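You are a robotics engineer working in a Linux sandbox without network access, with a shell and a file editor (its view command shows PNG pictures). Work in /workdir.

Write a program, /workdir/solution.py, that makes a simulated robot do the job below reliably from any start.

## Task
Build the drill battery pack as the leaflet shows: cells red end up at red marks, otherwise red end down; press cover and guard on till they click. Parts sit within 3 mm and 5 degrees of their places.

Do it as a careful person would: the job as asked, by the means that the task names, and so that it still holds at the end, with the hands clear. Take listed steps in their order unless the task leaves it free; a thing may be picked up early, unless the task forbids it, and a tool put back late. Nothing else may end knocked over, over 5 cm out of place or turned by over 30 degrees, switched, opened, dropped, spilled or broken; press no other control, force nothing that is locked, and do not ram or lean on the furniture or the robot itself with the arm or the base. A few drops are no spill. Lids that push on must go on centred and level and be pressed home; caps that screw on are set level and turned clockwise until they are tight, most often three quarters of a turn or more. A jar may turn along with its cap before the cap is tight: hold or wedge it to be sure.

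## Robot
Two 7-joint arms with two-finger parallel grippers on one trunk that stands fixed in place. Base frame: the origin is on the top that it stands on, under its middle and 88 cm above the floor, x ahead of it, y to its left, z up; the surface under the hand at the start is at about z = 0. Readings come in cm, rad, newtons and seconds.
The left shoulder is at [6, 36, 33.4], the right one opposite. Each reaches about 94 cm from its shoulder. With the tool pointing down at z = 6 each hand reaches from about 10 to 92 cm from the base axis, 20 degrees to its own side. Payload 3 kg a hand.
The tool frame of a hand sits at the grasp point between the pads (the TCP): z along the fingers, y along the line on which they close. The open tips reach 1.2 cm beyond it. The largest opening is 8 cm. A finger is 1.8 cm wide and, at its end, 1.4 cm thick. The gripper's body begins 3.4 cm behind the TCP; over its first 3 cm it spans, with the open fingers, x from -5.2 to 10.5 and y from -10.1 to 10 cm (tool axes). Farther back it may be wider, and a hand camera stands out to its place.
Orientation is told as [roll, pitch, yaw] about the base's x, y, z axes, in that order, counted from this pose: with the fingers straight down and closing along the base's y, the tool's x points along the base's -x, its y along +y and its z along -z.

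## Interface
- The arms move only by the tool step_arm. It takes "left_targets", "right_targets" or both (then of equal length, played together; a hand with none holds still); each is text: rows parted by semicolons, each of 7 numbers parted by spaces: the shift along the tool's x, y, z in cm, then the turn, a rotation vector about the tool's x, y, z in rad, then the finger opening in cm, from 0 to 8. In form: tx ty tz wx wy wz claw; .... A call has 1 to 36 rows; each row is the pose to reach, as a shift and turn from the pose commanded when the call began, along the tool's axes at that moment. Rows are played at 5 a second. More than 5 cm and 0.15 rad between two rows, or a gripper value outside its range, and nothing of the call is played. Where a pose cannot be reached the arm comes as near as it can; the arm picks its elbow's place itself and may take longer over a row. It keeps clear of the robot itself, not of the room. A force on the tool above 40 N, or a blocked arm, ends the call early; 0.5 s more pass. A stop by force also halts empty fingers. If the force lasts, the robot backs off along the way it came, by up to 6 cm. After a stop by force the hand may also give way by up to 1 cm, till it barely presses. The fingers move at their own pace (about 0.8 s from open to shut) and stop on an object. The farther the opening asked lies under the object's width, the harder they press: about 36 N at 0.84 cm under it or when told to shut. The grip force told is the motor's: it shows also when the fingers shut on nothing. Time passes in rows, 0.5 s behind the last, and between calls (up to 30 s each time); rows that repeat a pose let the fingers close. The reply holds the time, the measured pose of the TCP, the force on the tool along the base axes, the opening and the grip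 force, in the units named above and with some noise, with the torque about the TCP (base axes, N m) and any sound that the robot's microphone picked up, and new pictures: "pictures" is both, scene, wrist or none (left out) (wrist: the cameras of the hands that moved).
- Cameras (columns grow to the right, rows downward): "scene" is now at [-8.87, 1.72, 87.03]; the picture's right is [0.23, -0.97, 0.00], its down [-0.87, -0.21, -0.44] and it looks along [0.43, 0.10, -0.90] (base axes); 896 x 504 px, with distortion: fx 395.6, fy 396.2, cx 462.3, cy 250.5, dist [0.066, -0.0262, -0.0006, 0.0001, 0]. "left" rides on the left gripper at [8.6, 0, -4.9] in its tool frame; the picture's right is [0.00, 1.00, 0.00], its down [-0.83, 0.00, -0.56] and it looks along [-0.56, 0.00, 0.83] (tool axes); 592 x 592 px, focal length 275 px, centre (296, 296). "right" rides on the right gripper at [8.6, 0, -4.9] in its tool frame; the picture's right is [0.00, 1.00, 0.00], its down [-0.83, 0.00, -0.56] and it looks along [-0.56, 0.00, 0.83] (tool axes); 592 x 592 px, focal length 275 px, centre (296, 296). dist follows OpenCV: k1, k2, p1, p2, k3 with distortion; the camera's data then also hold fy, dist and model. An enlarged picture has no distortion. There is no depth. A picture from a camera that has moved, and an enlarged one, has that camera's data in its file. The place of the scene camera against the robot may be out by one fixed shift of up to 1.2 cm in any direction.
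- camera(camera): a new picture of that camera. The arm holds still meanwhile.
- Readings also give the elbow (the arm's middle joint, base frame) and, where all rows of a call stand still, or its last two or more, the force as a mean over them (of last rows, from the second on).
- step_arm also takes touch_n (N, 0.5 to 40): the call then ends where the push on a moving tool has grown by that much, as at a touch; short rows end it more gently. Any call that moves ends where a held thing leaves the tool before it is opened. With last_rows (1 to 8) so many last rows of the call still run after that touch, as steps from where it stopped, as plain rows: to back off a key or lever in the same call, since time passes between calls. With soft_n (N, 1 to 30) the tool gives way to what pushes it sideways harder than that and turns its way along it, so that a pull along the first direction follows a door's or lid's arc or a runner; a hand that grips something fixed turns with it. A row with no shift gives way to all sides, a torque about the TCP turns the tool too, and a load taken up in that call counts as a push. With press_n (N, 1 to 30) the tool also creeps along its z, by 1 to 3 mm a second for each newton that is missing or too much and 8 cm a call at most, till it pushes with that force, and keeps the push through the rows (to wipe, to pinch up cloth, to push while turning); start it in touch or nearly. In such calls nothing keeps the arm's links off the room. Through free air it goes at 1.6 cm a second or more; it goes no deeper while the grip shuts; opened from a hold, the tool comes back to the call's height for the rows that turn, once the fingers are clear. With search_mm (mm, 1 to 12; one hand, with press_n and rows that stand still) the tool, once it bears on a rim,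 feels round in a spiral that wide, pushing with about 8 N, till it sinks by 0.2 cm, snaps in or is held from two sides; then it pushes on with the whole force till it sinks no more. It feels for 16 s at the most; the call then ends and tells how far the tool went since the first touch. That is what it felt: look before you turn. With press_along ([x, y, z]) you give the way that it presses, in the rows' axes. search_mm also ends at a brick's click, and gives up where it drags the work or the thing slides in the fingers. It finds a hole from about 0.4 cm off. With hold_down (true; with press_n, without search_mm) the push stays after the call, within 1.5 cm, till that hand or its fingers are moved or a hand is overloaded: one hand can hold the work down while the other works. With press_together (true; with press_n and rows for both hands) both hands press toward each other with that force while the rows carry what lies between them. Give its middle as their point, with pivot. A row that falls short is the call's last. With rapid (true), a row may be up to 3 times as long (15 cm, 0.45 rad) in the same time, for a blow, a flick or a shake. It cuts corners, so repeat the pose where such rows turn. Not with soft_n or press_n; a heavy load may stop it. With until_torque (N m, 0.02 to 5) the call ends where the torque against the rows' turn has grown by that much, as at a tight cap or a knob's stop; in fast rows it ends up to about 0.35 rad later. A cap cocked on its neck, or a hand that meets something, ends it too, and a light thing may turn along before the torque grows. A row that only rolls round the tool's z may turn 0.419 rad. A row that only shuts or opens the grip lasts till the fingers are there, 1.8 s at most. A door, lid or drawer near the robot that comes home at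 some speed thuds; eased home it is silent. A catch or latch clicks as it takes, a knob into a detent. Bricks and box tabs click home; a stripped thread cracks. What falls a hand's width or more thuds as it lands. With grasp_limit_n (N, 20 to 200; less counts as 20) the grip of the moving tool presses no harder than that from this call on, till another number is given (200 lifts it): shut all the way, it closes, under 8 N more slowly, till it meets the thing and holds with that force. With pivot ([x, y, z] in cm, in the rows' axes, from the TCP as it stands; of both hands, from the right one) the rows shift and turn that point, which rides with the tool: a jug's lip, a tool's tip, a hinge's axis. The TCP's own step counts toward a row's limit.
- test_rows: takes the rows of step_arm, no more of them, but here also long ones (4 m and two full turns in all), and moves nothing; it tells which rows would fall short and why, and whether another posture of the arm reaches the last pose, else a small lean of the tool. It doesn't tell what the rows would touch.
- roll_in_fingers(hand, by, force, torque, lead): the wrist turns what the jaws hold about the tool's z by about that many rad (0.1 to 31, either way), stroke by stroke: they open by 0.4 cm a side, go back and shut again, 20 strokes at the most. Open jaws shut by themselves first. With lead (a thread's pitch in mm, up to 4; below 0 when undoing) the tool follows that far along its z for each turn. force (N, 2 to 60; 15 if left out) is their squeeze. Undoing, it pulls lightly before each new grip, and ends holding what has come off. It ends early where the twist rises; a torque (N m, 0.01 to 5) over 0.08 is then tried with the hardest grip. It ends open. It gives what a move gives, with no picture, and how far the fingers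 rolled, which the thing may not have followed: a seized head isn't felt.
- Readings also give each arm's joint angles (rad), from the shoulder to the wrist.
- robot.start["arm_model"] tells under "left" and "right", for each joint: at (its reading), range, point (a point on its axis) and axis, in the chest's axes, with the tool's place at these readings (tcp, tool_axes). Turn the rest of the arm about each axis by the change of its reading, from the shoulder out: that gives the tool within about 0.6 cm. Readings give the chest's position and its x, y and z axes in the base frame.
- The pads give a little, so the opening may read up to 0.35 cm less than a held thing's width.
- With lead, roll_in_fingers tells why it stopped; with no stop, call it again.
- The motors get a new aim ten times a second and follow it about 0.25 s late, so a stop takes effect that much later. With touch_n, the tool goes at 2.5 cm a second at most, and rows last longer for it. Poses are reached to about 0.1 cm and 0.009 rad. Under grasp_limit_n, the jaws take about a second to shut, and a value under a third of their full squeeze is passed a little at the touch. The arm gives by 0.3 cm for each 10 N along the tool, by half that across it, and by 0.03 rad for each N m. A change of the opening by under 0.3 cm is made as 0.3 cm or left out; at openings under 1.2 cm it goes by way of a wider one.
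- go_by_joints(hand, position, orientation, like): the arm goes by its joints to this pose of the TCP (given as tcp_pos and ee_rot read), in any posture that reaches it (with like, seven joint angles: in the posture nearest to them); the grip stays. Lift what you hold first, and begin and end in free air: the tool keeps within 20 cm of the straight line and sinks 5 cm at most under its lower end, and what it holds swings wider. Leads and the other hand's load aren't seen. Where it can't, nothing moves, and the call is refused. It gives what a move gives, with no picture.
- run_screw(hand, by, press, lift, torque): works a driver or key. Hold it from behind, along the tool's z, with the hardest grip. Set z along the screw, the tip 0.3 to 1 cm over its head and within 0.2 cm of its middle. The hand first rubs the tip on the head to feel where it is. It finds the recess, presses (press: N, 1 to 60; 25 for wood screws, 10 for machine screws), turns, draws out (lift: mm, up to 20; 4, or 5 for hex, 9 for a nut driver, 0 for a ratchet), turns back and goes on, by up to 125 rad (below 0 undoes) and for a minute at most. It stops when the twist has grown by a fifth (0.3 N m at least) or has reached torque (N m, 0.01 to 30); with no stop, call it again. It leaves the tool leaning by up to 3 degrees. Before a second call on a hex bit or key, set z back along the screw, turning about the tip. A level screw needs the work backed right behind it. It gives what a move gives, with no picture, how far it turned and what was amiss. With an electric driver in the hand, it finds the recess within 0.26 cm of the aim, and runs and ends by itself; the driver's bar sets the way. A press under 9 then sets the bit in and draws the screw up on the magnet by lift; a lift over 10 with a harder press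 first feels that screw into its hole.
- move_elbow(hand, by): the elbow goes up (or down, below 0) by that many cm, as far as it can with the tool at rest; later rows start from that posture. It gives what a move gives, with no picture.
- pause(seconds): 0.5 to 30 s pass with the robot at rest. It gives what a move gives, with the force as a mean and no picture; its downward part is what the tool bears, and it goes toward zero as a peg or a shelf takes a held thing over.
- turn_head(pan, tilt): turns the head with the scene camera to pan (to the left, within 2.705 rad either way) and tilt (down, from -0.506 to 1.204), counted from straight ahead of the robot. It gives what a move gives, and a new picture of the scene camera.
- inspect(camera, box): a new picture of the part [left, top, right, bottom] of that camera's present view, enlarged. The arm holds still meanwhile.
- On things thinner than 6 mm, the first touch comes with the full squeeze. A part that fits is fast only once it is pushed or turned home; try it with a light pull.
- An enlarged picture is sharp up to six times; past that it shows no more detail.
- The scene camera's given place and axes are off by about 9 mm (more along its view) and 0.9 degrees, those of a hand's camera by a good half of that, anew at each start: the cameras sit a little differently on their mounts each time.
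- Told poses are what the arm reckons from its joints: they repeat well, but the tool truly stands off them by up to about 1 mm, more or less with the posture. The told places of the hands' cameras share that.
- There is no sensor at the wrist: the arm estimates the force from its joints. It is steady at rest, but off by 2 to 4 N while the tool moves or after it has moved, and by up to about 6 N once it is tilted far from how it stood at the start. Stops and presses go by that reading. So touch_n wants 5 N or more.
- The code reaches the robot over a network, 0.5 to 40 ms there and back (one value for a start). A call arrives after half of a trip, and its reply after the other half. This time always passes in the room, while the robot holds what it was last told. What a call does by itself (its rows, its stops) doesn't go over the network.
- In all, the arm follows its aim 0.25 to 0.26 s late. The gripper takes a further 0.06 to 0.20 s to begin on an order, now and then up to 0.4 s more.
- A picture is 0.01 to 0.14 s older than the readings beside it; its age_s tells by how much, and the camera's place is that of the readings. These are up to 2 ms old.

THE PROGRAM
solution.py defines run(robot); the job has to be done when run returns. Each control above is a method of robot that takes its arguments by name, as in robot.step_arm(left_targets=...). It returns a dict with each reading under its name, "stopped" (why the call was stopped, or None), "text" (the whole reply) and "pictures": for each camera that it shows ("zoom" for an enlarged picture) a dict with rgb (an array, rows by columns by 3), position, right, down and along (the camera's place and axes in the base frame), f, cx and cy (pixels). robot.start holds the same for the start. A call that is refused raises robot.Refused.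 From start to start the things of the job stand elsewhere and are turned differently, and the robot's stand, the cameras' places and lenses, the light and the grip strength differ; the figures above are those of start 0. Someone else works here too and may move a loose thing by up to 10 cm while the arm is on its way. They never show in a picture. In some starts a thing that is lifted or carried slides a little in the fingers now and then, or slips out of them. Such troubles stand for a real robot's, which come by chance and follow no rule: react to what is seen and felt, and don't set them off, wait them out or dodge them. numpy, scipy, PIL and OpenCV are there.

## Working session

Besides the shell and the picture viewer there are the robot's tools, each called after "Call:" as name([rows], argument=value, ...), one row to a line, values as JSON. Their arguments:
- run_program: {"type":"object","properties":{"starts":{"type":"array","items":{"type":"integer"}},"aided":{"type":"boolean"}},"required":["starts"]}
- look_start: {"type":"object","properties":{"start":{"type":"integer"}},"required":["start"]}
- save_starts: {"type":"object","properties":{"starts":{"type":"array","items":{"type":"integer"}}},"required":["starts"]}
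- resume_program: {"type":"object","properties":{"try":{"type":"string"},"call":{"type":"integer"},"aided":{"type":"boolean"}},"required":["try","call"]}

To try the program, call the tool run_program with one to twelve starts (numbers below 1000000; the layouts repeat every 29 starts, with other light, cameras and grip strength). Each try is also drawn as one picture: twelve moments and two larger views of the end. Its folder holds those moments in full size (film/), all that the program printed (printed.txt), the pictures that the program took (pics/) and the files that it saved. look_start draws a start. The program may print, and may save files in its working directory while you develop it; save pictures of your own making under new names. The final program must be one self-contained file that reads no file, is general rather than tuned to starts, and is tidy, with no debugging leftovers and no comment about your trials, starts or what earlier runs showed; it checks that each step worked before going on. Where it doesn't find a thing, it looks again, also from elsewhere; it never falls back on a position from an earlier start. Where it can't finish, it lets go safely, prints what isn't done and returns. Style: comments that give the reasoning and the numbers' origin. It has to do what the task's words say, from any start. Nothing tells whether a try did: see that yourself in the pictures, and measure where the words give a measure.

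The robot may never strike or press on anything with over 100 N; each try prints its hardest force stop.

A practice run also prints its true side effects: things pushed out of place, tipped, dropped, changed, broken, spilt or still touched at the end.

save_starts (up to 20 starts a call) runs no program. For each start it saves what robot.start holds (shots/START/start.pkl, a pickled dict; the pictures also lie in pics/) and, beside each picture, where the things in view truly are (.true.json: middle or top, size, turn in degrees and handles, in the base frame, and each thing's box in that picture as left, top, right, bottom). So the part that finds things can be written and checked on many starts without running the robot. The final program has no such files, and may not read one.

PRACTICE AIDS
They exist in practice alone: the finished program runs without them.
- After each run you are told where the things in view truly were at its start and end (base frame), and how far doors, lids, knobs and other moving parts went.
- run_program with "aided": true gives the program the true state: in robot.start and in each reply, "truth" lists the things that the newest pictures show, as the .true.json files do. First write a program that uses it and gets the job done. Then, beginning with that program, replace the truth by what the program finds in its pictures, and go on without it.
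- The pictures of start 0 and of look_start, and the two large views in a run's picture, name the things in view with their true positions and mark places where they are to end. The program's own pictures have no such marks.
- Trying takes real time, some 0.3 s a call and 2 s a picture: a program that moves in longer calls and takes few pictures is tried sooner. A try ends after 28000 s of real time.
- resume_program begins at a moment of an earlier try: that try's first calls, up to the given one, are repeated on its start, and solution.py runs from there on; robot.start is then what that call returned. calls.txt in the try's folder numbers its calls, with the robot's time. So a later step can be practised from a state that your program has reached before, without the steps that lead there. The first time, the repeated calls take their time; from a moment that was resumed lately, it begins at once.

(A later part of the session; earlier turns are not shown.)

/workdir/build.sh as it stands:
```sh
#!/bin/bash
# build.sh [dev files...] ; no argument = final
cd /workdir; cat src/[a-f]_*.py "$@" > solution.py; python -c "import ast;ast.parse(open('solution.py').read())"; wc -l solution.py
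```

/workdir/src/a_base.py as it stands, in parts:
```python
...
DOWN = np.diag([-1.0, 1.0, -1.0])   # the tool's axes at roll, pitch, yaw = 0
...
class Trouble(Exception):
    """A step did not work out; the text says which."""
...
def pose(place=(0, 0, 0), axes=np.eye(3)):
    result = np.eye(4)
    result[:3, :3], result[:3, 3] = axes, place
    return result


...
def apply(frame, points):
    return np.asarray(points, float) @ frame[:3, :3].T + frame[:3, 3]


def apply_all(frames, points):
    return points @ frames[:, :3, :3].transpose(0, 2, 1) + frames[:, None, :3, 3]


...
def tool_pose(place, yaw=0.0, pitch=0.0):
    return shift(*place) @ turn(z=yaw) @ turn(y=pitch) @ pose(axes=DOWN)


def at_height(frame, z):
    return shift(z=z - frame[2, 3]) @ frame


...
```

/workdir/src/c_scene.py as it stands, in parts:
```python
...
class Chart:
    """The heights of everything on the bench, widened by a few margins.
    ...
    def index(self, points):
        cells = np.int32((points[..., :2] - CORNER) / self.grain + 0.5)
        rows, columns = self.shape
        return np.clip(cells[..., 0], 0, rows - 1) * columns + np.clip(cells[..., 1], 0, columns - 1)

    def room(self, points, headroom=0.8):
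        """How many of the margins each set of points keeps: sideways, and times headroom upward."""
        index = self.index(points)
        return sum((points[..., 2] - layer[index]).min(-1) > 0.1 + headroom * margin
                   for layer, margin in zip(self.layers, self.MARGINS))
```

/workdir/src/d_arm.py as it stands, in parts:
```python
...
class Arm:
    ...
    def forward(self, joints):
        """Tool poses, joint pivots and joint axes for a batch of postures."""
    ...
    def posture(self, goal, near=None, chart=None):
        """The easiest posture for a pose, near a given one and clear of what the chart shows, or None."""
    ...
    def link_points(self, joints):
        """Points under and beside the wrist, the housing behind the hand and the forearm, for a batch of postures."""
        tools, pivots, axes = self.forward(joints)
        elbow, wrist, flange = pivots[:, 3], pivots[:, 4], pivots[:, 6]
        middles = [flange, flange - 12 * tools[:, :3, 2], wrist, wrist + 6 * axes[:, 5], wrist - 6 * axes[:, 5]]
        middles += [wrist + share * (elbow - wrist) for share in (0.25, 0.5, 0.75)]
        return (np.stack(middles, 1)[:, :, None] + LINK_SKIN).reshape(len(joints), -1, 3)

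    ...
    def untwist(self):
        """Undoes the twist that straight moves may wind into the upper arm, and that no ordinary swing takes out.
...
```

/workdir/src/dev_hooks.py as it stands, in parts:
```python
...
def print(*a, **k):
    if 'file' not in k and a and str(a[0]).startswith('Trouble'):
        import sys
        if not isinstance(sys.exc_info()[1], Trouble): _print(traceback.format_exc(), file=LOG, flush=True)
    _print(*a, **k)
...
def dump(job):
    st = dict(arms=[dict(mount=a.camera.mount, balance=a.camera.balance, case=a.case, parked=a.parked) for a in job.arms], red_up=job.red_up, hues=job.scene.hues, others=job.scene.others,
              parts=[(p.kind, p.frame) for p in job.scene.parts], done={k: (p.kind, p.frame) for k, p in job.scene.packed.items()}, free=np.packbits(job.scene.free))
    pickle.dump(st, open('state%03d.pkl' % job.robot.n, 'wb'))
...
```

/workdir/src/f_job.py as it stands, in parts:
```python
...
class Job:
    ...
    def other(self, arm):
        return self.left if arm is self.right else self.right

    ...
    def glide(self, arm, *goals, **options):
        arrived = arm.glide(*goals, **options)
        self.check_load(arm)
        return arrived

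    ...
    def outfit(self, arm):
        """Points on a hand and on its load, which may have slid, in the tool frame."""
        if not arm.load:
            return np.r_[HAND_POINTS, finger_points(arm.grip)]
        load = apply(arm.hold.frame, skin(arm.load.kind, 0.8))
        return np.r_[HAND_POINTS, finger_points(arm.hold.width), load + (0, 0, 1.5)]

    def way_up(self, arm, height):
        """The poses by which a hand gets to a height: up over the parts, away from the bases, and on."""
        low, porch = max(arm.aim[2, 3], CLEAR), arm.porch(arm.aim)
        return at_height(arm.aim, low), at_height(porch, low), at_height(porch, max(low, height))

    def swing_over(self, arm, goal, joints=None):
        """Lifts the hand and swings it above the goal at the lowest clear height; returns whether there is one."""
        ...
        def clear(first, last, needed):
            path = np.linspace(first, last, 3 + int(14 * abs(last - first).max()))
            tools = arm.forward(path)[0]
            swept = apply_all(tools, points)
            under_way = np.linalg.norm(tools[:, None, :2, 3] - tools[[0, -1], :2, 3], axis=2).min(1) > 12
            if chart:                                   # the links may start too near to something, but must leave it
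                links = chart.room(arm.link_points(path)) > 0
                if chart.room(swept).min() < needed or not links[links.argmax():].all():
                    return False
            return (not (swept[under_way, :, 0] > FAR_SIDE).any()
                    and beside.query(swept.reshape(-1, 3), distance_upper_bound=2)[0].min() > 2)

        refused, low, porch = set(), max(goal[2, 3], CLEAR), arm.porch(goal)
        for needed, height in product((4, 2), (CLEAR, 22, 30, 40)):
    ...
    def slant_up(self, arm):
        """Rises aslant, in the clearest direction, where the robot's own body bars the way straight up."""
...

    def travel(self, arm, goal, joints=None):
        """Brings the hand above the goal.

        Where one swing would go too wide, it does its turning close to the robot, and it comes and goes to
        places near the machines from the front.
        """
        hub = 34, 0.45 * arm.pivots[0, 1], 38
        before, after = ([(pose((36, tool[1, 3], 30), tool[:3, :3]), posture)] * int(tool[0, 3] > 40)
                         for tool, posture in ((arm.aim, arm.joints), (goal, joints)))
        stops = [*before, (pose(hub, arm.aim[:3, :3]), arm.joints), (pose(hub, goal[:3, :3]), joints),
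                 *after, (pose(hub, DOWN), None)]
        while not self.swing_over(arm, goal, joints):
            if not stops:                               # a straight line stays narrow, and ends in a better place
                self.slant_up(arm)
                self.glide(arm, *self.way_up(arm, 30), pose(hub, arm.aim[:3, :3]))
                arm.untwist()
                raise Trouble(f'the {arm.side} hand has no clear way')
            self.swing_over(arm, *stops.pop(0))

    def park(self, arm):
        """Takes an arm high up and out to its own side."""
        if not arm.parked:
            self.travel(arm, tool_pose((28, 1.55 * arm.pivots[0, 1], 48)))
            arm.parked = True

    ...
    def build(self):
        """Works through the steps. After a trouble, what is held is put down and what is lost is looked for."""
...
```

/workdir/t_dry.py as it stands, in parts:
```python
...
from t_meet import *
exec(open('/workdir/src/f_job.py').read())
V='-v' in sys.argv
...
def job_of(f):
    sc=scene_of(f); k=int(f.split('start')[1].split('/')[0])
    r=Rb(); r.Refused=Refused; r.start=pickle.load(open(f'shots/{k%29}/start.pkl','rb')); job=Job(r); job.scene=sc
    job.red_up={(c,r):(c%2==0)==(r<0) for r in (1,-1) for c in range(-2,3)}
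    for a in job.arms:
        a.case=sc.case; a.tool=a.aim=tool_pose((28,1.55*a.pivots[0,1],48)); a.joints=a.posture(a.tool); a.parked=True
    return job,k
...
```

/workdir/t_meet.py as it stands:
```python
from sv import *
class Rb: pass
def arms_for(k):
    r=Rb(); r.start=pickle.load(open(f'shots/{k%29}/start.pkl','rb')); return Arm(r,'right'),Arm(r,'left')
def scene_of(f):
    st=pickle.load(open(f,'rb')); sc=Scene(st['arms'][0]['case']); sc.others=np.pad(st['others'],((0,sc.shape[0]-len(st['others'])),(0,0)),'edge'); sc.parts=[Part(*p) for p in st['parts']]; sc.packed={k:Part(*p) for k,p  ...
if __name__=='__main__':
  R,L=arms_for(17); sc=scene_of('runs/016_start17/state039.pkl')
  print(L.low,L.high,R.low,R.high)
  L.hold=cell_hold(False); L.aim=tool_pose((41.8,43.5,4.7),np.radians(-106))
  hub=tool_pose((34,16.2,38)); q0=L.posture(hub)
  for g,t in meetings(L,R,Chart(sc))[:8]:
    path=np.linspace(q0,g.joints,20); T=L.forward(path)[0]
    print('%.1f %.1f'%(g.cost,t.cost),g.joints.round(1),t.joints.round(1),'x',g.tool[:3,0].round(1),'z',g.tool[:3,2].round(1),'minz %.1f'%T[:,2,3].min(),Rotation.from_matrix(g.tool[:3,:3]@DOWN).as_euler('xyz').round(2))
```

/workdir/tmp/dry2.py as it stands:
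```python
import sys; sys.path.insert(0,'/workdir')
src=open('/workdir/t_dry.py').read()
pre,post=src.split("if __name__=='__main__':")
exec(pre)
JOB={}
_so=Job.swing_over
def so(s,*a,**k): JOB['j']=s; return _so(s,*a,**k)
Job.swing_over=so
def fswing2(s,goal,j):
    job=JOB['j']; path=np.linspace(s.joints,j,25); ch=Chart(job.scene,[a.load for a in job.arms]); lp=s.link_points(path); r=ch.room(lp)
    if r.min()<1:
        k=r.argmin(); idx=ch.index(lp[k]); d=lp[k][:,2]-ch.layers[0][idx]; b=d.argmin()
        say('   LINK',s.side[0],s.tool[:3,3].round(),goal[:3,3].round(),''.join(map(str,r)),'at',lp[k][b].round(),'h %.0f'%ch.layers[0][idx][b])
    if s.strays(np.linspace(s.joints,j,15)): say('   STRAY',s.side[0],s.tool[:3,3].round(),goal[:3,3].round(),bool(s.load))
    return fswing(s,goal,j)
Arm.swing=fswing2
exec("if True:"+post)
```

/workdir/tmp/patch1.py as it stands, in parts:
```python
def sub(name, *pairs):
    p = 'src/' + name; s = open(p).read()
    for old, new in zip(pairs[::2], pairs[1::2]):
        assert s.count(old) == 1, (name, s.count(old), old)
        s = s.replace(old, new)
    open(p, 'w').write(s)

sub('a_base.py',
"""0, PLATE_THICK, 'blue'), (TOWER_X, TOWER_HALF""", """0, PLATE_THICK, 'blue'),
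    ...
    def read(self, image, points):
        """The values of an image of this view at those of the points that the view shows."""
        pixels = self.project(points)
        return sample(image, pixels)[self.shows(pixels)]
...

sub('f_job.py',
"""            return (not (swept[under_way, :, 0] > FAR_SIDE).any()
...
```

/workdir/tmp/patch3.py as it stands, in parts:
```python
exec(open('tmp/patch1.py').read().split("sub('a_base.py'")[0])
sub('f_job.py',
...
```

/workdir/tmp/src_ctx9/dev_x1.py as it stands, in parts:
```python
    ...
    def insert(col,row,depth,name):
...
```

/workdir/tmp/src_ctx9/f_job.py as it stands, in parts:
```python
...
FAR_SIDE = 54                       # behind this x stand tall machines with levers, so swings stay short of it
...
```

```bash
cd /workdir && cat > tmp/patch4.py <<'E'
exec(open('tmp/patch1.py').read().split("sub('a_base.py'")[0])
sub('f_job.py',
"""            if chart:                                   # the links may start too near to something, but must leave it
                links = chart.room(arm.link_points(path)) > 0
                if chart.room(swept).min() < needed or not links[links.argmax():].all():
                    return False
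""", """            if chart:
                links = arm.link_points(path)
                if needed < 4:                          # at a pinch only the machines count, not all that is unseen
                    links[links[..., 0] < FAR_SIDE - 10, 2] = np.inf
                free = chart.room(links) > 0            # the links may start too near to something, but must leave it
                if chart.room(swept).min() < needed or not free[free.argmax():].all():
                    return False
""")
E
python tmp/patch4.py && ./build.sh src/dev_hooks.py && (timeout 500 python tmp/dry2.py runs/043_start305/state040.pkl runs/042_start272/state040.pkl runs/041_start240/state065.pkl > tmp/d1.txt 2>&1 & timeout 500 python tmp/dry2.py runs/041_start245/state039.pkl runs/042_start265/state040.pkl > tmp/d2.txt 2>&1; wait); cat tmp/d1.txt tmp/d2.txt | cut -c1-200
```

```text
2181 solution.py
runs/043_start305/state040.pkl 15 The pack is built. 108s hubs 8
   LINK l [34. 16. 38.] [45. -4. 40.] 0000000000145555555555555 at [ 2. 15. 25.] h 33
   STRAY l [34. 16. 38.] [45. -4. 40.] False
  TROUBLE the left hand has no clear way from [30.4  1.  29.5] to [28.  55.8 48. ] z[ 0.  0. -1.] x[-1.  0.  0.] None
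  TROUBLE the left hand has no clear way from [38.3  2.8 40.7] to [28.  55.8 48. ] z[ 0.  0. -1.] x[-1.  0.  0.] None
   STRAY r [34. 13. 40.] [27. 25. 40.] False
   STRAY r [27. 25. 40.] [47. 34. 40.] True
   STRAY l [28. 56. 48.] [21. -6. 30.] False
   LINK l [21. -6. 16.] [28. 10. 16.] 0023344455555555555555555 at [ 5.  4. 31.] h 33
runs/042_start272/state040.pkl 11 The pack is built. 41s hubs 12
   STRAY r [39. 29. 16.] [30.  3. 16.] True
   LINK r [ 34. -16.  38.] [35. -2. 32.] 5555555555555555555443202 at [ 54. -20.  40.] h 99
   LINK r [39. -7. 40.] [ 34. -16.  40.] 0000000034555555555555555 at [ 55. -24.  42.] h 99
runs/041_start240/state065.pkl 8 The pack is built. 29s hubs 7
   STRAY r [38. 29. 16.] [30.  3. 16.] True
  TROUBLE the right hand has no clear way from [ 28.  -55.8  48. ] to [38.  -8.4 30. ] z[-0.  1. -0.] x[0. 0. 1.] [ 0.3 -0.3  0.1  2.7  2.   1.3  0.7]
runs/041_start245/state039.pkl 13 The pack is built. 126s hubs 9
   STRAY l [26. 13. 30.] [37. 50. 30.] False
  TROUBLE the right hand has no clear way from [ 28.  -55.8  48. ] to [37.5 -6.5 36. ] z[-0.42  0.77 -0.48] x[-0.46 -0.64 -0.62] [ 0.7 -0.4 -0.1  2.5  1.1  1.3 -1.2]
   STRAY r [28. 10. 40.] [43. 17. 40.] False
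   STRAY r [36. 17. 40.] [32. -8. 40.] True
runs/042_start265/state040.pkl 4 The pack is built. 104s hubs 7
```

```bash
cd /workdir && cat > tmp/dry4.py <<'E'
import sys; sys.path.insert(0,'/workdir')
src=open('/workdir/t_dry.py').read()
pre,post=src.split("if __name__=='__main__':")
exec(pre)
job,k=job_of('runs/043_start305/state040.pkl')
class Stop(BaseException): pass
_su=Job.slant_up
def su(s,arm):
    o=s.other(arm); print('at',arm.side,arm.aim.round(2),arm.joints.round(2),'other',o.tool.round(2),o.joints.round(1))
    pickle.dump((arm.aim,arm.joints,o.tool,o.joints,o.hold),open('tmp/x.pkl','wb'))
    chart=Chart(s.scene,[arm.load,o.load]); beside=cKDTree(apply(o.tool,s.outfit(o)))
    hub=(34,.45*36,38)
    for name,goal,j in (('park',tool_pose((28,55.8,48)),None),('hub',pose(hub,arm.aim[:3,:3]),arm.joints),('hubd',pose(hub,DOWN),None)):
      for h in (16,40):
        way=s.way_up(arm,h); first=arm.posture(way[-1],arm.joints); last=arm.posture(at_height(goal,max(h,goal[2,3])),j)
        if first is None or last is None: print(name,h,first,last); continue
        path=np.linspace(first,last,30); T=arm.forward(path)[0]; sw=apply_all(T,s.outfit(arm))
        print(name,h,first.round(1),last.round(1),'room',chart.room(sw).min(),''.join(map(str,chart.room(arm.link_points(path)))),'xmax %.0f'%sw[...,0].max(),'beside %.1f'%beside.query(sw.reshape(-1,3))[0].min())
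    raise Stop
Job.slant_up=su
try: job.build()
except Stop: pass
E
timeout 500 python tmp/dry4.py
```

```text
at left [[ 0.    0.    1.   30.35]
 [ 0.88  0.48 -0.    0.97]
 [-0.48  0.88  0.   29.47]
 [ 0.    0.    0.    1.  ]] [ 0.05 -0.69  1.37  2.74 -1.38  0.89  1.51] other [[-1.    0.   -0.   38.  ]
 [ 0.    0.48  0.88 -1.23]
 [ 0.    0.88 -0.48 30.67]
 [ 0.    0.    0.    1.  ]] [ 1.5 -0.4 -0.8  2.7  1.5  0.5 -0.6]
park 16 [ 0.  -0.7  1.4  2.7 -1.4  0.9  1.5] [-0.7 -0.8 -0.   2.4 -0.   1.6 -0.7] room 5 003555555555555555555555555555 xmax 48 beside 0.2
park 40 [ 0.3 -0.8  1.   2.7 -1.3  0.8  1.2] [-0.7 -0.8 -0.   2.4 -0.   1.6 -0.7] room 5 455555555555555555555555555555 xmax 47 beside 0.7
hub 16 [ 0.  -0.7  1.4  2.7 -1.4  0.9  1.5] [-0.2 -1.6  1.   3.  -1.8 -0.2  1.8] room 5 000000000233344444555555554310 xmax 37 beside 1.8
hub 40 [ 0.3 -0.8  1.   2.7 -1.3  0.8  1.2] [-0.2 -1.7  0.9  3.  -1.8 -0.2  1.6] room 5 444445555555555555555555555430 xmax 36 beside 0.7
hubd 16 [ 0.  -0.7  1.4  2.7 -1.4  0.9  1.5] [ 0.6 -0.7 -0.   2.6 -0.   1.2  0.6] room 5 000012355555555555555555555555 xmax 42 beside 0.4
hubd 40 [ 0.3 -0.8  1.   2.7 -1.3  0.8  1.2] [ 0.6 -0.7 -0.   2.5 -0.   1.3  0.6] room 5 455555555555555555555555555555 xmax 42 beside 0.1
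```

```bash
cd /workdir && cat > tmp/patch5.py <<'E'
exec(open('tmp/patch1.py').read().split("sub('a_base.py'")[0])
s=open('src/f_job.py').read()
old=s[s.index("    def travel(self, arm, goal, joints=None):"):s.index("    def park(self, arm):")]
sub('f_job.py', old, '''    def detours(self, arm, goal, joints):
        """Takes the hand, step by step, to places from which a swing to the goal may be clear.

        Where one swing would go too wide, it does its turning close to the robot, and it comes and goes to
        places near the machines from the front.
        """
        hub = 34, 0.45 * arm.pivots[0, 1], 38
        before, after = ([(pose((36, tool[1, 3], 30), tool[:3, :3]), posture)] * int(tool[0, 3] > 40)
                         for tool, posture in ((arm.aim, arm.joints), (goal, joints)))
        for stop in (*before, (pose(hub, arm.aim[:3, :3]), arm.joints), (pose(hub, goal[:3, :3]), joints),
                     *after, (pose(hub, DOWN), None)):
            yield self.swing_over(arm, *stop)
        self.slant_up(arm)                              # a straight line stays narrow, and ends in a better place
        yield self.glide(arm, *self.way_up(arm, 30), pose(hub, arm.aim[:3, :3]))
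        yield arm.untwist()

    def travel(self, arm, goal, joints=None):
        """Brings the hand above the goal."""
        if not (self.swing_over(arm, goal, joints)
                or any(self.swing_over(arm, goal, joints) for _ in self.detours(arm, goal, joints))):
            raise Trouble(f'the {arm.side} hand has no clear way')

''')
E
python tmp/patch5.py && ./build.sh src/dev_hooks.py && (timeout 500 python tmp/dry2.py runs/043_start305/state040.pkl runs/041_start240/state065.pkl > tmp/d1.txt 2>&1 & timeout 500 python tmp/dry2.py runs/041_start245/state039.pkl > tmp/d2.txt 2>&1; wait); cat tmp/d1.txt tmp/d2.txt | grep -v STRAY | cut -c1-200
```

```text
2184 solution.py
runs/043_start305/state040.pkl 15 The pack is built. 109s hubs 6
   LINK l [34. 16. 38.] [28. 56. 48.] 0000025555555555555555555 at [ 2. 15. 25.] h 33
   LINK l [21. -6. 16.] [28. 10. 16.] 0023344455555555555555555 at [ 5.  4. 31.] h 33
runs/041_start240/state065.pkl 8 The pack is built. 32s hubs 7
  TROUBLE the right hand has no clear way from [ 28.  -55.8  48. ] to [38.  -8.4 30. ] z[-0.  1. -0.] x[0. 0. 1.] [ 0.3 -0.3  0.1  2.7  2.   1.3  0.7]
runs/041_start245/state039.pkl 13 The pack is built. 140s hubs 9
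  TROUBLE the right hand has no clear way from [ 28.  -55.8  48. ] to [37.5 -6.5 36. ] z[-0.42  0.77 -0.48] x[-0.46 -0.64 -0.62] [ 0.7 -0.4 -0.1  2.5  1.1  1.3 -1.2]
```

```bash
cd /workdir && ./build.sh src/dev_hooks.py && awk 'length>120' src/[a-f]_*.py; rm -rf bak/src_run045; cp -r src bak/src_run045
```

```text
2184 solution.py
```

Call:
run_program(starts=[331,332,333,334,335,336,337,338,339,340,341,342])

```text
start 331: the program ran to its end; ended at 709 s after 382 calls; force stops 0; side effects: none; picture: runs/045_start331/film.png
truly, at the start (base frame, cm): pack cell middle [32.3, 44.8, 3.1], turned -90.0 degrees; pack cell middle [32.3, 39.6, 3.1], turned 90.0 degrees; pack cell middle [28.7, 34.5, 3.1], turned -150.0 degrees; pack cell middle [32.3, 29.2, 3.1], turned -90.0 degrees; pack cell middle [32.3, 24.0, 3.1], turned 90.0 degrees; pack cell middle [46.3, 41.4, 1.1], turned -90.0 degrees; pack cell middle [38.5, 39.6, 3.1], turned -90.0 degrees; pack cell middle [38.5, 34.4, 3.1], turned 90.0 degrees; pack cell middle [38.5, 29.2, 3.1], turned 90.0 degrees; pack cell middle [41.9, 16.5, 3.1], turned -66.0 degrees; link plate middle [19.6, -7.4, 3.2], turned -25.0 degrees; pack cover middle [37.4, -9.2, 4.5], turned -90.0 degrees; contact guard middle [36.3, 18.7, 1.7], turned -110.0 degrees; tire inflator air chuck middle [54.0, 2.0, 14.3], turned -90.0 degrees; tire inflator plug middle [69.7, 15.0, 20.0], turned -90.0 degrees; tire inflator middle [53.8, 10.0, 8.2], turned -90.0 degrees
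truly, at the end (base frame, cm): link plate middle [27.8, 13.0, 7.8], turned -90.0 degrees; pack cover middle [27.8, 13.0, 5.7], turned -90.0 degrees; contact guard middle [27.8, 10.4, 10.1], turned 90.0 degrees; arbor press lever middle [59.9, -37.3, 35.0], turned to -0.0 degrees (shut 0.0, open 110.0); hydraulic press ram middle [57.0, 72.0, 26.8], slid to 0.0 (shut 0.0, open 7.0); bench vise moving jaw middle [34.0, -73.4, 8.7], slid to 0.0 (shut -4.0, open 5.9)
truly, parts that move: tire inflator start button slides from 0 (shut) to 4 (open) mm: -0 at the start, -0 to -0 on the way, -0 at the end; tire inflator pressure dial turns from 0 (shut) to 120 (open) degrees: 0 at the start, 0 to 0 on the way, 0 at the end; hydraulic press ram slides from 0 (shut) to 70 (open) mm: 0 at the start, 0 to 0 on the way, 0 at the end; arbor press lever turns from 0 (shut) to 110 (open) degrees: -0 at the start, -0 to -0 on the way, -0 at the end; bench vise moving jaw slides from -40 (shut) to 59 (open) mm: 0 at the start, 0 to 0 on the way, 0 at the end
Trouble: the cell slipped out of the right hand.
Trouble: the cell slipped out of the left hand.
Trouble: the right hand did not get hold of the cover.
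The pack is built.

start 332: the program ran to its end; ended at 691 s after 360 calls; force stops 0; side effects: none; picture: runs/045_start332/film.png
truly, at the start (base frame, cm): pack cell middle [30.2, 51.2, 1.1], turned 0.0 degrees; pack cell middle [32.3, 39.6, 3.1], turned 90.0 degrees; pack cell middle [32.3, 34.4, 3.1], turned -90.0 degrees; pack cell middle [32.3, 29.2, 3.1], turned -90.0 degrees; pack cell middle [32.3, 24.0, 3.1], turned 90.0 degrees; pack cell middle [36.8, 51.5, 1.1], turned -1.0 degrees; pack cell middle [44.2, 40.6, 2.2], turned -47.0 degrees; pack cell middle [38.5, 34.4, 3.1], turned 90.0 degrees; pack cell middle [38.5, 29.2, 3.1], turned 90.0 degrees; pack cell middle [38.5, 24.0, 3.1], turned -90.0 degrees; link plate middle [23.5, -11.9, 3.2], turned 136.0 degrees; pack cover middle [37.4, -9.2, 4.5], turned -90.0 degrees; contact guard middle [42.9, 17.2, 1.7], turned -65.0 degrees; tire inflator air chuck middle [54.0, 2.0, 14.3], turned -90.0 degrees; tire inflator plug middle [69.7, 15.0, 20.0], turned -90.0 degrees; ball pressurizer cap middle [65.0, 37.0, 22.8], turned 90.0 degrees
truly, at the end (base frame, cm): link plate middle [27.8, 12.9, 7.8], turned -90.0 degrees; pack cover middle [27.8, 12.9, 5.7], turned -90.0 degrees; contact guard middle [27.8, 10.3, 10.1], turned 90.0 degrees; arbor press lever middle [59.9, -37.3, 35.0], turned to -0.0 degrees (shut 0.0, open 110.0); hydraulic press ram middle [57.0, 72.0, 26.8], slid to 0.0 (shut 0.0, open 7.0); bench vise moving jaw middle [34.0, -73.4, 8.7], slid to 0.0 (shut -4.0, open 5.9)
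truly, parts that move: tire inflator pressure dial turns from 0 (shut) to 120 (open) degrees: 0 at the start, 0 to 0 on the way, 0 at the end; tire inflator start button slides from 0 (shut) to 4 (open) mm: -0 at the start, -0 to -0 on the way, -0 at the end; hydraulic press ram slides from 0 (shut) to 70 (open) mm: 0 at the start, 0 to 0 on the way, 0 at the end; arbor press lever turns from 0 (shut) to 110 (open) degrees: -0 at the start, -0 to -0 on the way, -0 at the end; bench vise moving jaw slides from -40 (shut) to 59 (open) mm: 0 at the start, 0 to 0 on the way, 0 at the end; measuring drawer slides from 0 (shut) to 352 (open) mm: 0 at the start, 0 to 0 on the way, 0 at the end
The pack is built.

start 333: the program ran to its end; ended at 565 s after 304 calls; force stops 0; side effects: none; picture: runs/045_start333/film.png
truly, at the start (base frame, cm): pack cell middle [28.7, 49.4, 2.2], turned 60.0 degrees; pack cell middle [32.3, 39.6, 3.1], turned 90.0 degrees; pack cell middle [28.6, 33.6, 3.1], turned 131.0 degrees; pack cell middle [32.3, 29.2, 3.1], turned -90.0 degrees; pack cell middle [32.3, 24.0, 3.1], turned 90.0 degrees; pack cell middle [35.5, 48.9, 2.2], turned -100.0 degrees; pack cell middle [46.2, 42.5, 1.1], turned 88.0 degrees; pack cell middle [38.5, 34.4, 3.1], turned 90.0 degrees; pack cell middle [38.5, 29.2, 3.1], turned 90.0 degrees; pack cell middle [40.4, 18.5, 3.1], turned -55.0 degrees; link plate middle [19.4, -11.0, 3.0], turned -26.0 degrees; pack cover middle [37.4, -9.2, 4.5], turned -90.0 degrees; contact guard middle [20.3, 29.8, 1.6], turned 32.0 degrees; tire inflator plug middle [69.7, 15.0, 20.0], turned -90.0 degrees; tire inflator air chuck middle [54.0, 2.0, 14.3], turned -90.0 degrees; tire inflator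 cord middle [66.7, 11.2, 5.5]
truly, at the end (base frame, cm): link plate middle [27.8, 13.0, 7.8], turned -90.0 degrees; pack cover middle [27.8, 13.0, 5.7], turned -90.0 degrees; contact guard middle [27.8, 10.4, 10.1], turned 90.0 degrees; arbor press lever middle [59.9, -37.3, 35.0], turned to -0.0 degrees (shut 0.0, open 110.0); hydraulic press ram middle [57.0, 72.0, 26.8], slid to 0.0 (shut 0.0, open 7.0); bench vise moving jaw middle [34.0, -73.4, 8.7], slid to 0.0 (shut -4.0, open 5.9)
truly, parts that move: tire inflator pressure dial turns from 0 (shut) to 120 (open) degrees: 0 at the start, 0 to 0 on the way, 0 at the end; tire inflator start button slides from 0 (shut) to 4 (open) mm: -0 at the start, -0 to -0 on the way, -0 at the end; hydraulic press ram slides from 0 (shut) to 70 (open) mm: 0 at the start, 0 to 0 on the way, 0 at the end; arbor press lever turns from 0 (shut) to 110 (open) degrees: -0 at the start, -0 to -0 on the way, -0 at the end; bench vise moving jaw slides from -40 (shut) to 59 (open) mm: 0 at the start, 0 to 0 on the way, 0 at the end; measuring drawer slides from 0 (shut) to 352 (open) mm: 0 at the start, 0 to 0 on the way, 0 at the end; locks drawer slides from 0 (shut) to 352 (open) mm: 0 at the start, 0 to 0 on the way, 0 at the end; arbor press ram slides from 0 (shut) to 60 (open) mm: -0 at the start, -0 to -0 on the way, -0 at the end
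The pack is built.

start 334: the program ran to its end; ended at 726 s after 412 calls; force stops 0; side effects: none; picture: runs/045_start334/film.png
truly, at the start (base frame, cm): pack cell middle [29.3, 43.8, 3.1], turned 1.0 degrees; pack cell middle [32.3, 39.6, 3.1], turned 90.0 degrees; pack cell middle [32.3, 34.4, 3.1], turned -90.0 degrees; pack cell middle [32.3, 29.2, 3.1], turned -90.0 degrees; pack cell middle [32.3, 24.0, 3.1], turned 90.0 degrees; pack cell middle [46.3, 41.6, 1.1], turned -92.0 degrees; pack cell middle [38.5, 39.6, 3.1], turned -90.0 degrees; pack cell middle [38.5, 34.4, 3.1], turned 90.0 degrees; pack cell middle [38.5, 29.2, 3.1], turned 90.0 degrees; pack cell middle [35.5, 13.6, 3.1], turned 178.0 degrees; link plate middle [21.9, -7.9, 3.2], turned 114.0 degrees; tire inflator air chuck middle [54.0, 2.0, 14.3], turned -90.0 degrees; tire inflator plug middle [69.7, 15.0, 20.0], turned -90.0 degrees; ball pressurizer cap middle [65.0, 37.0, 22.8], turned 90.0 degrees; tire inflator middle [53.8, 10.0, 8.2], turned -90.0 degrees; tennis ball middle [65.0, 37.0, 17.9], turned -170.0 degrees
truly, at the end (base frame, cm): link plate middle [27.9, 12.9, 7.8], turned -90.0 degrees; pack cover middle [27.9, 13.0, 5.7], turned -90.0 degrees; contact guard middle [27.9, 10.4, 10.1], turned 90.0 degrees; arbor press lever middle [59.9, -37.3, 35.0], turned to -0.0 degrees (shut 0.0, open 110.0); hydraulic press ram middle [57.0, 72.0, 26.8], slid to 0.0 (shut 0.0, open 7.0); bench vise moving jaw middle [34.0, -73.4, 8.7], slid to 0.0 (shut -4.0, open 5.9); battery pack leaflet middle [24.7, 73.8, 13.3], turned -70.0 degrees
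truly, parts that move: hydraulic press ram slides from 0 (shut) to 70 (open) mm: 0 at the start, 0 to 0 on the way, 0 at the end; tire inflator start button slides from 0 (shut) to 4 (open) mm: -0 at the start, -0 to -0 on the way, -0 at the end; tire inflator pressure dial turns from 0 (shut) to 120 (open) degrees: 0 at the start, 0 to 0 on the way, 0 at the end; arbor press lever turns from 0 (shut) to 110 (open) degrees: -0 at the start, -0 to -0 on the way, -0 at the end; bench vise moving jaw slides from -40 (shut) to 59 (open) mm: 0 at the start, 0 to 0 on the way, 0 at the end; locks drawer slides from 0 (shut) to 352 (open) mm: 0 at the start, 0 to 0 on the way, 0 at the end
Trouble: the cell slipped out of the right hand.
Trouble: the cell is not where it was.
Trouble: the cell slipped out of the left hand.
The pack is built.

start 335: the program ran to its end; ended at 485 s after 282 calls; force stops 0; side effects: none; picture: runs/045_start335/film.png
truly, at the start (base frame, cm): pack cell middle [32.3, 44.8, 3.1], turned -90.0 degrees; pack cell middle [32.3, 39.6, 3.1], turned 90.0 degrees; pack cell middle [32.3, 34.4, 3.1], turned -90.0 degrees; pack cell middle [32.3, 29.2, 3.1], turned -90.0 degrees; pack cell middle [32.3, 24.0, 3.1], turned 90.0 degrees; pack cell middle [30.3, 49.4, 2.2], turned -75.0 degrees; pack cell middle [38.5, 39.6, 3.1], turned -90.0 degrees; pack cell middle [38.5, 34.4, 3.1], turned 90.0 degrees; pack cell middle [38.5, 29.2, 3.1], turned 90.0 degrees; pack cell middle [39.9, 16.2, 3.1], turned 126.0 degrees; link plate middle [22.5, -16.1, 3.2], turned 126.0 degrees; pack cover middle [37.4, -9.2, 4.5], turned -90.0 degrees; tire inflator air chuck middle [54.0, 2.0, 14.3], turned -90.0 degrees; tire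 inflator plug middle [69.7, 15.0, 20.0], turned -90.0 degrees; ball pressurizer cap middle [65.0, 37.0, 22.8], turned 90.0 degrees; hydraulic press ram middle [57.0, 72.0, 26.8], slid to 0.0 (shut 0.0, open 7.0)
truly, at the end (base frame, cm): link plate middle [27.8, 13.1, 7.8], turned -90.0 degrees; pack cover middle [27.9, 13.0, 5.7], turned -90.0 degrees; contact guard middle [27.9, 10.4, 10.1], turned -90.0 degrees; arbor press lever middle [59.9, -37.3, 35.0], turned to -0.0 degrees (shut 0.0, open 110.0); hydraulic press ram middle [57.0, 72.0, 26.8], slid to 0.0 (shut 0.0, open 7.0); bench vise moving jaw middle [34.0, -73.4, 8.7], slid to 0.0 (shut -4.0, open 5.9)
truly, parts that move: hydraulic press ram slides from 0 (shut) to 70 (open) mm: 0 at the start, 0 to 0 on the way, 0 at the end; tire inflator pressure dial turns from 0 (shut) to 120 (open) degrees: 0 at the start, 0 to 0 on the way, 0 at the end; tire inflator start button slides from 0 (shut) to 4 (open) mm: -0 at the start, -0 to -0 on the way, -0 at the end; arbor press lever turns from 0 (shut) to 110 (open) degrees: -0 at the start, -0 to -0 on the way, -0 at the end; arbor press ram slides from 0 (shut) to 60 (open) mm: -0 at the start, -0 to -0 on the way, -0 at the end; measuring drawer slides from 0 (shut) to 352 (open) mm: 0 at the start, 0 to 0 on the way, 0 at the end; spanners drawer slides from 0 (shut) to 352 (open) mm: 0 at the start, 0 to 0 on the way, 0 at the end; bench vise moving jaw slides from -40 (shut) to 59 (open) mm: 0 at the start, 0 to 0 on the way, 0 at the end
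The pack is built.

start 336: the program ran to its end; ended at 564 s after 319 calls; force stops 0; side effects: none; picture: runs/045_start336/film.png
truly, at the start (base frame, cm): pack cell middle [28.2, 46.5, 3.1], turned 10.0 degrees; pack cell middle [32.3, 39.6, 3.1], turned 90.0 degrees; pack cell middle [28.3, 34.0, 3.1], turned 33.0 degrees; pack cell middle [29.0, 29.5, 3.1], turned 168.0 degrees; pack cell middle [32.3, 24.0, 3.1], turned 90.0 degrees; pack cell middle [41.8, 43.5, 3.1], turned -122.0 degrees; pack cell middle [44.5, 38.9, 2.2], turned 143.0 degrees; pack cell middle [38.5, 34.4, 3.1], turned 90.0 degrees; pack cell middle [38.5, 29.2, 3.1], turned 90.0 degrees; pack cell middle [35.7, 16.5, 3.1], turned -68.0 degrees; link plate middle [22.7, -7.6, 3.2], turned 167.0 degrees; pack cover middle [37.4, -9.2, 4.5], turned -90.0 degrees; contact guard middle [36.6, 5.9, 1.7], turned 156.0 degrees; tire inflator air chuck middle [54.0, 2.0, 14.3], turned -90.0 degrees; tire inflator plug middle [69.7, 15.0, 20.0], turned -90.0 degrees; ball pressurizer cap middle [65.0, 37.0, 22.8], turned 90.0 degrees
truly, at the end (base frame, cm): link plate middle [27.9, 13.0, 7.8], turned -90.0 degrees; pack cover middle [27.9, 13.0, 5.7], turned -90.0 degrees; contact guard middle [27.9, 10.4, 10.1], turned -90.0 degrees; arbor press lever middle [59.9, -37.3, 35.0], turned to -0.0 degrees (shut 0.0, open 110.0); hydraulic press ram middle [57.0, 72.0, 26.8], slid to 0.0 (shut 0.0, open 7.0); bench vise moving jaw middle [34.0, -73.4, 8.7], slid to 0.0 (shut -4.0, open 5.9); battery pack leaflet middle [21.6, 73.3, 13.3], turned -60.0 degrees
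truly, parts that move: hydraulic press ram slides from 0 (shut) to 70 (open) mm: 0 at the start, 0 to 0 on the way, 0 at the end; tire inflator pressure dial turns from 0 (shut) to 120 (open) degrees: 0 at the start, 0 to 0 on the way, 0 at the end; tire inflator start button slides from 0 (shut) to 4 (open) mm: -0 at the start, -0 to -0 on the way, -0 at the end; arbor press lever turns from 0 (shut) to 110 (open) degrees: -0 at the start, -0 to -0 on the way, -0 at the end; bench vise moving jaw slides from -40 (shut) to 59 (open) mm: 0 at the start, 0 to 0 on the way, 0 at the end; locks drawer slides from 0 (shut) to 352 (open) mm: 0 at the start, 0 to 0 on the way, 0 at the end; measuring drawer slides from 0 (shut) to 352 (open) mm: 0 at the start, 0 to 0 on the way, 0 at the end; arbor press ram slides from 0 (shut) to 60 (open) mm: -0 at the start, -0 to -0 on the way, -0 at the end
Trouble: the cell is not where it was.
The pack is built.

start 337: the program ran to its end; ended at 470 s after 275 calls; force stops 0; side effects: none; picture: runs/045_start337/film.png
truly, at the start (base frame, cm): pack cell middle [28.6, 39.7, 3.1], turned -148.0 degrees; pack cell middle [32.3, 34.6, 3.1], turned 90.0 degrees; pack cell middle [28.6, 27.8, 3.1], turned -17.0 degrees; pack cell middle [32.3, 24.2, 3.1], turned -90.0 degrees; pack cell middle [32.3, 19.0, 3.1], turned 90.0 degrees; pack cell middle [41.9, 40.1, 3.1], turned 170.0 degrees; pack cell middle [46.5, 32.8, 1.1], turned 90.0 degrees; pack cell middle [38.5, 29.4, 3.1], turned 90.0 degrees; pack cell middle [38.5, 24.2, 3.1], turned 90.0 degrees; pack cell middle [40.6, 11.3, 3.1], turned 42.0 degrees; link plate middle [24.2, -12.8, 3.2], turned 54.0 degrees; pack cover middle [37.4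, -14.2, 4.5], turned -90.0 degrees; contact guard middle [22.4, 32.2, 1.7], turned -159.0 degrees; tire inflator air chuck middle [54.0, -3.0, 14.3], turned -90.0 degrees; tire inflator plug middle [69.7, 10.0, 20.0], turned -90.0 degrees; tire inflator middle [53.8, 5.0, 8.2], turned -90.0 degrees
truly, at the end (base frame, cm): link plate middle [27.8, 8.0, 7.8], turned -90.0 degrees; pack cover middle [27.9, 8.0, 5.7], turned -90.0 degrees; contact guard middle [27.9, 5.4, 10.1], turned 90.0 degrees; arbor press lever middle [59.9, -42.3, 35.0], turned to -0.0 degrees (shut 0.0, open 110.0); hydraulic press ram middle [57.0, 67.0, 26.8], slid to 0.0 (shut 0.0, open 7.0); battery pack leaflet middle [23.1, 72.0, 13.3], turned -72.0 degrees; arbor press ram middle [65.0, -49.0, 24.8], slid to -0.0 (shut 0.0, open 6.0)
truly, parts that move: tire inflator pressure dial turns from 0 (shut) to 120 (open) degrees: 0 at the start, 0 to 0 on the way, 0 at the end; tire inflator start button slides from 0 (shut) to 4 (open) mm: -0 at the start, -0 to -0 on the way, -0 at the end; hydraulic press ram slides from 0 (shut) to 70 (open) mm: 0 at the start, 0 to 0 on the way, 0 at the end; arbor press lever turns from 0 (shut) to 110 (open) degrees: -0 at the start, -0 to -0 on the way, -0 at the end; arbor press ram slides from 0 (shut) to 60 (open) mm: -0 at the start, -0 to -0 on the way, -0 at the end
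The pack is built.

start 338: the program ran to its end; ended at 530 s after 283 calls; force stops 0; side effects: none; picture: runs/045_start338/film.png
truly, at the start (base frame, cm): pack cell middle [32.3, 44.8, 3.1], turned -90.0 degrees; pack cell middle [32.3, 39.6, 3.1], turned 90.0 degrees; pack cell middle [32.3, 34.4, 3.1], turned -90.0 degrees; pack cell middle [32.3, 29.2, 3.1], turned -90.0 degrees; pack cell middle [32.3, 24.0, 3.1], turned 90.0 degrees; pack cell middle [36.6, 51.9, 1.1], turned -178.0 degrees; pack cell middle [44.3, 39.2, 2.2], turned 74.0 degrees; pack cell middle [38.5, 34.4, 3.1], turned 90.0 degrees; pack cell middle [38.5, 29.2, 3.1], turned 90.0 degrees; pack cell middle [35.0, 17.2, 3.1], turned -108.0 degrees; link plate middle [22.5, -12.3, 3.2], turned 119.0 degrees; pack cover middle [37.9, -5.4, 4.5], turned 93.0 degrees; contact guard middle [22.3, 37.1, 1.7], turned 123.0 degrees; tire inflator air chuck middle [54.0, 2.0, 14.3], turned -90.0 degrees; tire inflator plug middle [69.7, 15.0, 20.0], turned -90.0 degrees; tire inflator middle [53.8, 10.0, 8.2], turned -90.0 degrees
truly, at the end (base frame, cm): pack cover middle [27.8, 13.0, 5.7], turned -90.0 degrees; contact guard middle [27.8, 10.4, 10.1], turned 90.0 degrees; arbor press lever middle [59.9, -37.3, 35.0], turned to -0.0 degrees (shut 0.0, open 110.0); hydraulic press ram middle [57.0, 72.0, 26.8], slid to 0.0 (shut 0.0, open 7.0); bench vise moving jaw middle [34.0, -73.4, 8.7], slid to 0.0 (shut -4.0, open 5.9); battery pack leaflet middle [24.4, 75.4, 13.3], turned -62.0 degrees
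truly, parts that move: tire inflator pressure dial turns from 0 (shut) to 120 (open) degrees: 0 at the start, 0 to 0 on the way, 0 at the end; tire inflator start button slides from 0 (shut) to 4 (open) mm: -0 at the start, -0 to -0 on the way, -0 at the end; hydraulic press ram slides from 0 (shut) to 70 (open) mm: 0 at the start, 0 to 0 on the way, 0 at the end; arbor press lever turns from 0 (shut) to 110 (open) degrees: -0 at the start, -0 to -0 on the way, -0 at the end; arbor press ram slides from 0 (shut) to 60 (open) mm: -0 at the start, -0 to -0 on the way, -0 at the end; bench vise moving jaw slides from -40 (shut) to 59 (open) mm: 0 at the start, 0 to 0 on the way, 0 at the end
The pack is built.

start 339: the program ran to its end; ended at 731 s after 398 calls; force stops 0; side effects: none; picture: runs/045_start339/film.png
truly, at the start (base frame, cm): pack cell middle [32.3, 44.8, 3.1], turned -90.0 degrees; pack cell middle [32.3, 39.6, 3.1], turned 90.0 degrees; pack cell middle [29.3, 35.7, 3.1], turned 129.0 degrees; pack cell middle [32.3, 29.2, 3.1], turned -90.0 degrees; pack cell middle [32.3, 24.0, 3.1], turned 90.0 degrees; pack cell middle [37.3, 49.0, 2.2], turned 109.0 degrees; pack cell middle [46.3, 40.9, 1.1], turned 91.0 degrees; pack cell middle [38.5, 34.4, 3.1], turned 90.0 degrees; pack cell middle [38.5, 29.2, 3.1], turned 90.0 degrees; pack cell middle [46.2, 23.8, 1.1], turned -90.0 degrees; link plate middle [21.6, -9.7, 3.2], turned -34.0 degrees; pack cover middle [37.4, -9.2, 4.5], turned -90.0 degrees; contact guard middle [44.4, 14.9, 1.3], turned -33.0 degrees; tire inflator air chuck middle [54.0, 2.0, 14.3], turned -90.0 degrees; tire inflator plug middle [69.7, 15.0, 20.0], turned -90.0 degrees; ball pressurizer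 cap middle [65.0, 37.0, 22.8], turned 90.0 degrees
truly, at the end (base frame, cm): link plate middle [27.8, 12.9, 7.8], turned -90.0 degrees; pack cover middle [27.8, 13.0, 5.7], turned -90.0 degrees; contact guard middle [27.8, 10.4, 10.1], turned 90.0 degrees; arbor press lever middle [59.9, -37.3, 35.0], turned to -0.0 degrees (shut 0.0, open 110.0); hydraulic press ram middle [57.0, 72.0, 26.8], slid to 0.0 (shut 0.0, open 7.0); bench vise moving jaw middle [34.0, -73.4, 8.7], slid to 0.0 (shut -4.0, open 5.9)
truly, parts that move: hydraulic press ram slides from 0 (shut) to 70 (open) mm: 0 at the start, 0 to 0 on the way, 0 at the end; tire inflator start button slides from 0 (shut) to 4 (open) mm: -0 at the start, -0 to -0 on the way, -0 at the end; tire inflator pressure dial turns from 0 (shut) to 120 (open) degrees: 0 at the start, 0 to 0 on the way, 0 at the end; arbor press lever turns from 0 (shut) to 110 (open) degrees: -0 at the start, -0 to -0 on the way, -0 at the end; bench vise moving jaw slides from -40 (shut) to 59 (open) mm: 0 at the start, 0 to 0 on the way, 0 at the end; arbor press ram slides from 0 (shut) to 60 (open) mm: -0 at the start, -0 to -0 on the way, -0 at the end; locks drawer slides from 0 (shut) to 352 (open) mm: 0 at the start, 0 to 0 on the way, 0 at the end
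Trouble: the cell slipped out of the right hand.
The pack is built.

start 340: the program ran to its end; ended at 649 s after 349 calls; force stops 0; side effects: none; picture: runs/045_start340/film.png
truly, at the start (base frame, cm): pack cell middle [28.7, 45.6, 3.1], turned -27.0 degrees; pack cell middle [32.3, 39.6, 3.1], turned 90.0 degrees; pack cell middle [32.3, 34.4, 3.1], turned -90.0 degrees; pack cell middle [28.3, 26.2, 3.1], turned -114.0 degrees; pack cell middle [32.3, 24.0, 3.1], turned 90.0 degrees; pack cell middle [37.0, 49.4, 2.2], turned -168.0 degrees; pack cell middle [38.5, 39.6, 3.1], turned -90.0 degrees; pack cell middle [38.5, 34.4, 3.1], turned 90.0 degrees; pack cell middle [38.5, 29.2, 3.1], turned 90.0 degrees; pack cell middle [38.5, 24.0, 3.1], turned -90.0 degrees; link plate middle [26.0, -9.2, 3.2], turned -90.0 degrees; pack cover middle [37.4, -9.2, 4.5], turned -90.0 degrees; contact guard middle [36.2, 12.9, 1.7], turned -75.0 degrees; tire inflator plug middle [69.7, 15.0, 20.0], turned -90.0 degrees; tire inflator air chuck middle [54.0, 2.0, 14.3], turned -90.0 degrees; ball pressurizer cap middle [65.0, 37.0, 22.8], turned 90.0 degrees
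truly, at the end (base frame, cm): pack cell middle [25.7, 10.5, 3.4], turned 79.0 degrees; pack cell middle [25.7, 15.8, 3.4], turned -78.0 degrees; pack cell middle [25.8, 18.4, 3.4], turned -159.0 degrees; pack cell middle [25.7, 7.9, 3.4], turned 171.0 degrees; pack cell middle [25.7, 13.1, 3.4], turned 117.0 degrees; link plate middle [27.8, 13.1, 7.8], turned -90.0 degrees; pack cover middle [27.9, 13.1, 5.7], turned -90.0 degrees; contact guard middle [27.9, 10.5, 10.1], turned 90.0 degrees; arbor press lever middle [59.9, -37.3, 35.0], turned to -0.0 degrees (shut 0.0, open 110.0); hydraulic press ram middle [57.0, 72.0, 26.8], slid to 0.0 (shut 0.0, open 7.0); bench vise moving jaw middle [34.0, -73.4, 8.7], slid to 0.0 (shut -4.0, open 5.9)
truly, parts that move: hydraulic press ram slides from 0 (shut) to 70 (open) mm: 0 at the start, 0 to 0 on the way, 0 at the end; tire inflator pressure dial turns from 0 (shut) to 120 (open) degrees: 0 at the start, 0 to 0 on the way, 0 at the end; tire inflator start button slides from 0 (shut) to 4 (open) mm: -0 at the start, -0 to -0 on the way, -0 at the end; arbor press lever turns from 0 (shut) to 110 (open) degrees: -0 at the start, -0 to -0 on the way, -0 at the end; bench vise moving jaw slides from -40 (shut) to 59 (open) mm: 0 at the start, 0 to 0 on the way, 0 at the end; measuring drawer slides from 0 (shut) to 352 (open) mm: 0 at the start, 0 to 0 on the way, 0 at the end
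Trouble: the left hand did not get hold of the cell.
Trouble: no hand can take the cell.
The pack is built.

start 341: the program ran to its end; ended at 525 s after 292 calls; force stops 0; side effects: none; picture: runs/045_start341/film.png
truly, at the start (base frame, cm): pack cell middle [36.0, 49.3, 2.2], turned 142.0 degrees; pack cell middle [32.3, 39.6, 3.1], turned 90.0 degrees; pack cell middle [32.3, 34.4, 3.1], turned -90.0 degrees; pack cell middle [32.3, 29.2, 3.1], turned -90.0 degrees; pack cell middle [32.3, 24.0, 3.1], turned 90.0 degrees; pack cell middle [38.5, 44.8, 3.1], turned -90.0 degrees; pack cell middle [38.5, 39.6, 3.1], turned -90.0 degrees; pack cell middle [38.5, 34.4, 3.1], turned 90.0 degrees; pack cell middle [38.5, 29.2, 3.1], turned 90.0 degrees; pack cell middle [35.0, 16.8, 3.1], turned 157.0 degrees; link plate middle [23.7, -4.5, 3.2], turned 33.0 degrees; pack cover middle [37.4, -9.2, 4.5], turned -90.0 degrees; contact guard middle [42.7, 8.7, 1.7], turned 60.0 degrees; tire inflator air chuck middle [54.0, 2.0, 14.3], turned -90.0 degrees; tire inflator plug middle [69.7, 15.0, 20.0], turned -90.0 degrees; tire inflator middle [53.8, 10.0, 8.2], turned -90.0 degrees
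truly, at the end (base frame, cm): link plate middle [27.8, 13.1, 7.8], turned -90.0 degrees; pack cover middle [27.8, 13.0, 5.7], turned -90.0 degrees; contact guard middle [27.8, 10.4, 10.1], turned 90.0 degrees; arbor press lever middle [59.9, -37.3, 35.0], turned to -0.0 degrees (shut 0.0, open 110.0); hydraulic press ram middle [57.0, 72.0, 26.8], slid to 0.0 (shut 0.0, open 7.0); bench vise moving jaw middle [34.0, -73.4, 8.7], slid to 0.0 (shut -4.0, open 5.9)
truly, parts that move: hydraulic press ram slides from 0 (shut) to 70 (open) mm: 0 at the start, 0 to 0 on the way, 0 at the end; tire inflator pressure dial turns from 0 (shut) to 120 (open) degrees: 0 at the start, 0 to 0 on the way, 0 at the end; tire inflator start button slides from 0 (shut) to 4 (open) mm: -0 at the start, -0 to -0 on the way, -0 at the end; arbor press lever turns from 0 (shut) to 110 (open) degrees: -0 at the start, -0 to -0 on the way, -0 at the end; bench vise moving jaw slides from -40 (shut) to 59 (open) mm: 0 at the start, 0 to 0 on the way, 0 at the end
The pack is built.

start 342: the program ran to its end; ended at 577 s after 292 calls; force stops 0; side effects: none; picture: runs/045_start342/film.png
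truly, at the start (base frame, cm): pack cell middle [29.7, 49.2, 2.2], turned -66.0 degrees; pack cell middle [32.3, 39.6, 3.1], turned 90.0 degrees; pack cell middle [28.4, 31.0, 3.1], turned 84.0 degrees; pack cell middle [32.3, 29.2, 3.1], turned -90.0 degrees; pack cell middle [32.3, 24.0, 3.1], turned 90.0 degrees; pack cell middle [36.1, 49.3, 2.2], turned -134.0 degrees; pack cell middle [38.5, 39.6, 3.1], turned -90.0 degrees; pack cell middle [38.5, 34.4, 3.1], turned 90.0 degrees; pack cell middle [38.5, 29.2, 3.1], turned 90.0 degrees; pack cell middle [44.1, 20.9, 2.2], turned -39.0 degrees; link plate middle [19.8, -11.2, 3.1], turned -140.0 degrees; pack cover middle [39.0, -5.6, 4.5], turned -78.0 degrees; contact guard middle [41.1, 13.9, 1.7], turned 110.0 degrees; tire inflator air chuck middle [54.0, 2.0, 14.3], turned -90.0 degrees; tire inflator plug middle [69.7, 15.0, 20.0], turned -90.0 degrees; hydraulic press ram middle [57.0, 72.0, 26.8], slid to 0.0 (shut 0.0, open 7.0)
truly, at the end (base frame, cm): pack cell middle [25.8, 10.4, 3.4], turned 136.0 degrees; link plate middle [27.8, 13.1, 7.8], turned -90.0 degrees; pack cover middle [27.9, 13.0, 5.7], turned -90.0 degrees; contact guard middle [27.9, 10.4, 10.1], turned -90.0 degrees; arbor press lever middle [59.9, -37.3, 35.0], turned to -0.0 degrees (shut 0.0, open 110.0); hydraulic press ram middle [57.0, 72.0, 26.8], slid to 0.0 (shut 0.0, open 7.0); bench vise moving jaw middle [34.0, -73.4, 8.7], slid to 0.0 (shut -4.0, open 5.9)
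truly, parts that move: hydraulic press ram slides from 0 (shut) to 70 (open) mm: 0 at the start, 0 to 0 on the way, 0 at the end; tire inflator pressure dial turns from 0 (shut) to 120 (open) degrees: 0 at the start, 0 to 0 on the way, 0 at the end; tire inflator start button slides from 0 (shut) to 4 (open) mm: -0 at the start, -0 to -0 on the way, -0 at the end; arbor press lever turns from 0 (shut) to 110 (open) degrees: -0 at the start, -0 to -0 on the way, -0 at the end; bench vise moving jaw slides from -40 (shut) to 59 (open) mm: 0 at the start, 0 to 0 on the way, 0 at the end
The pack is built.
```

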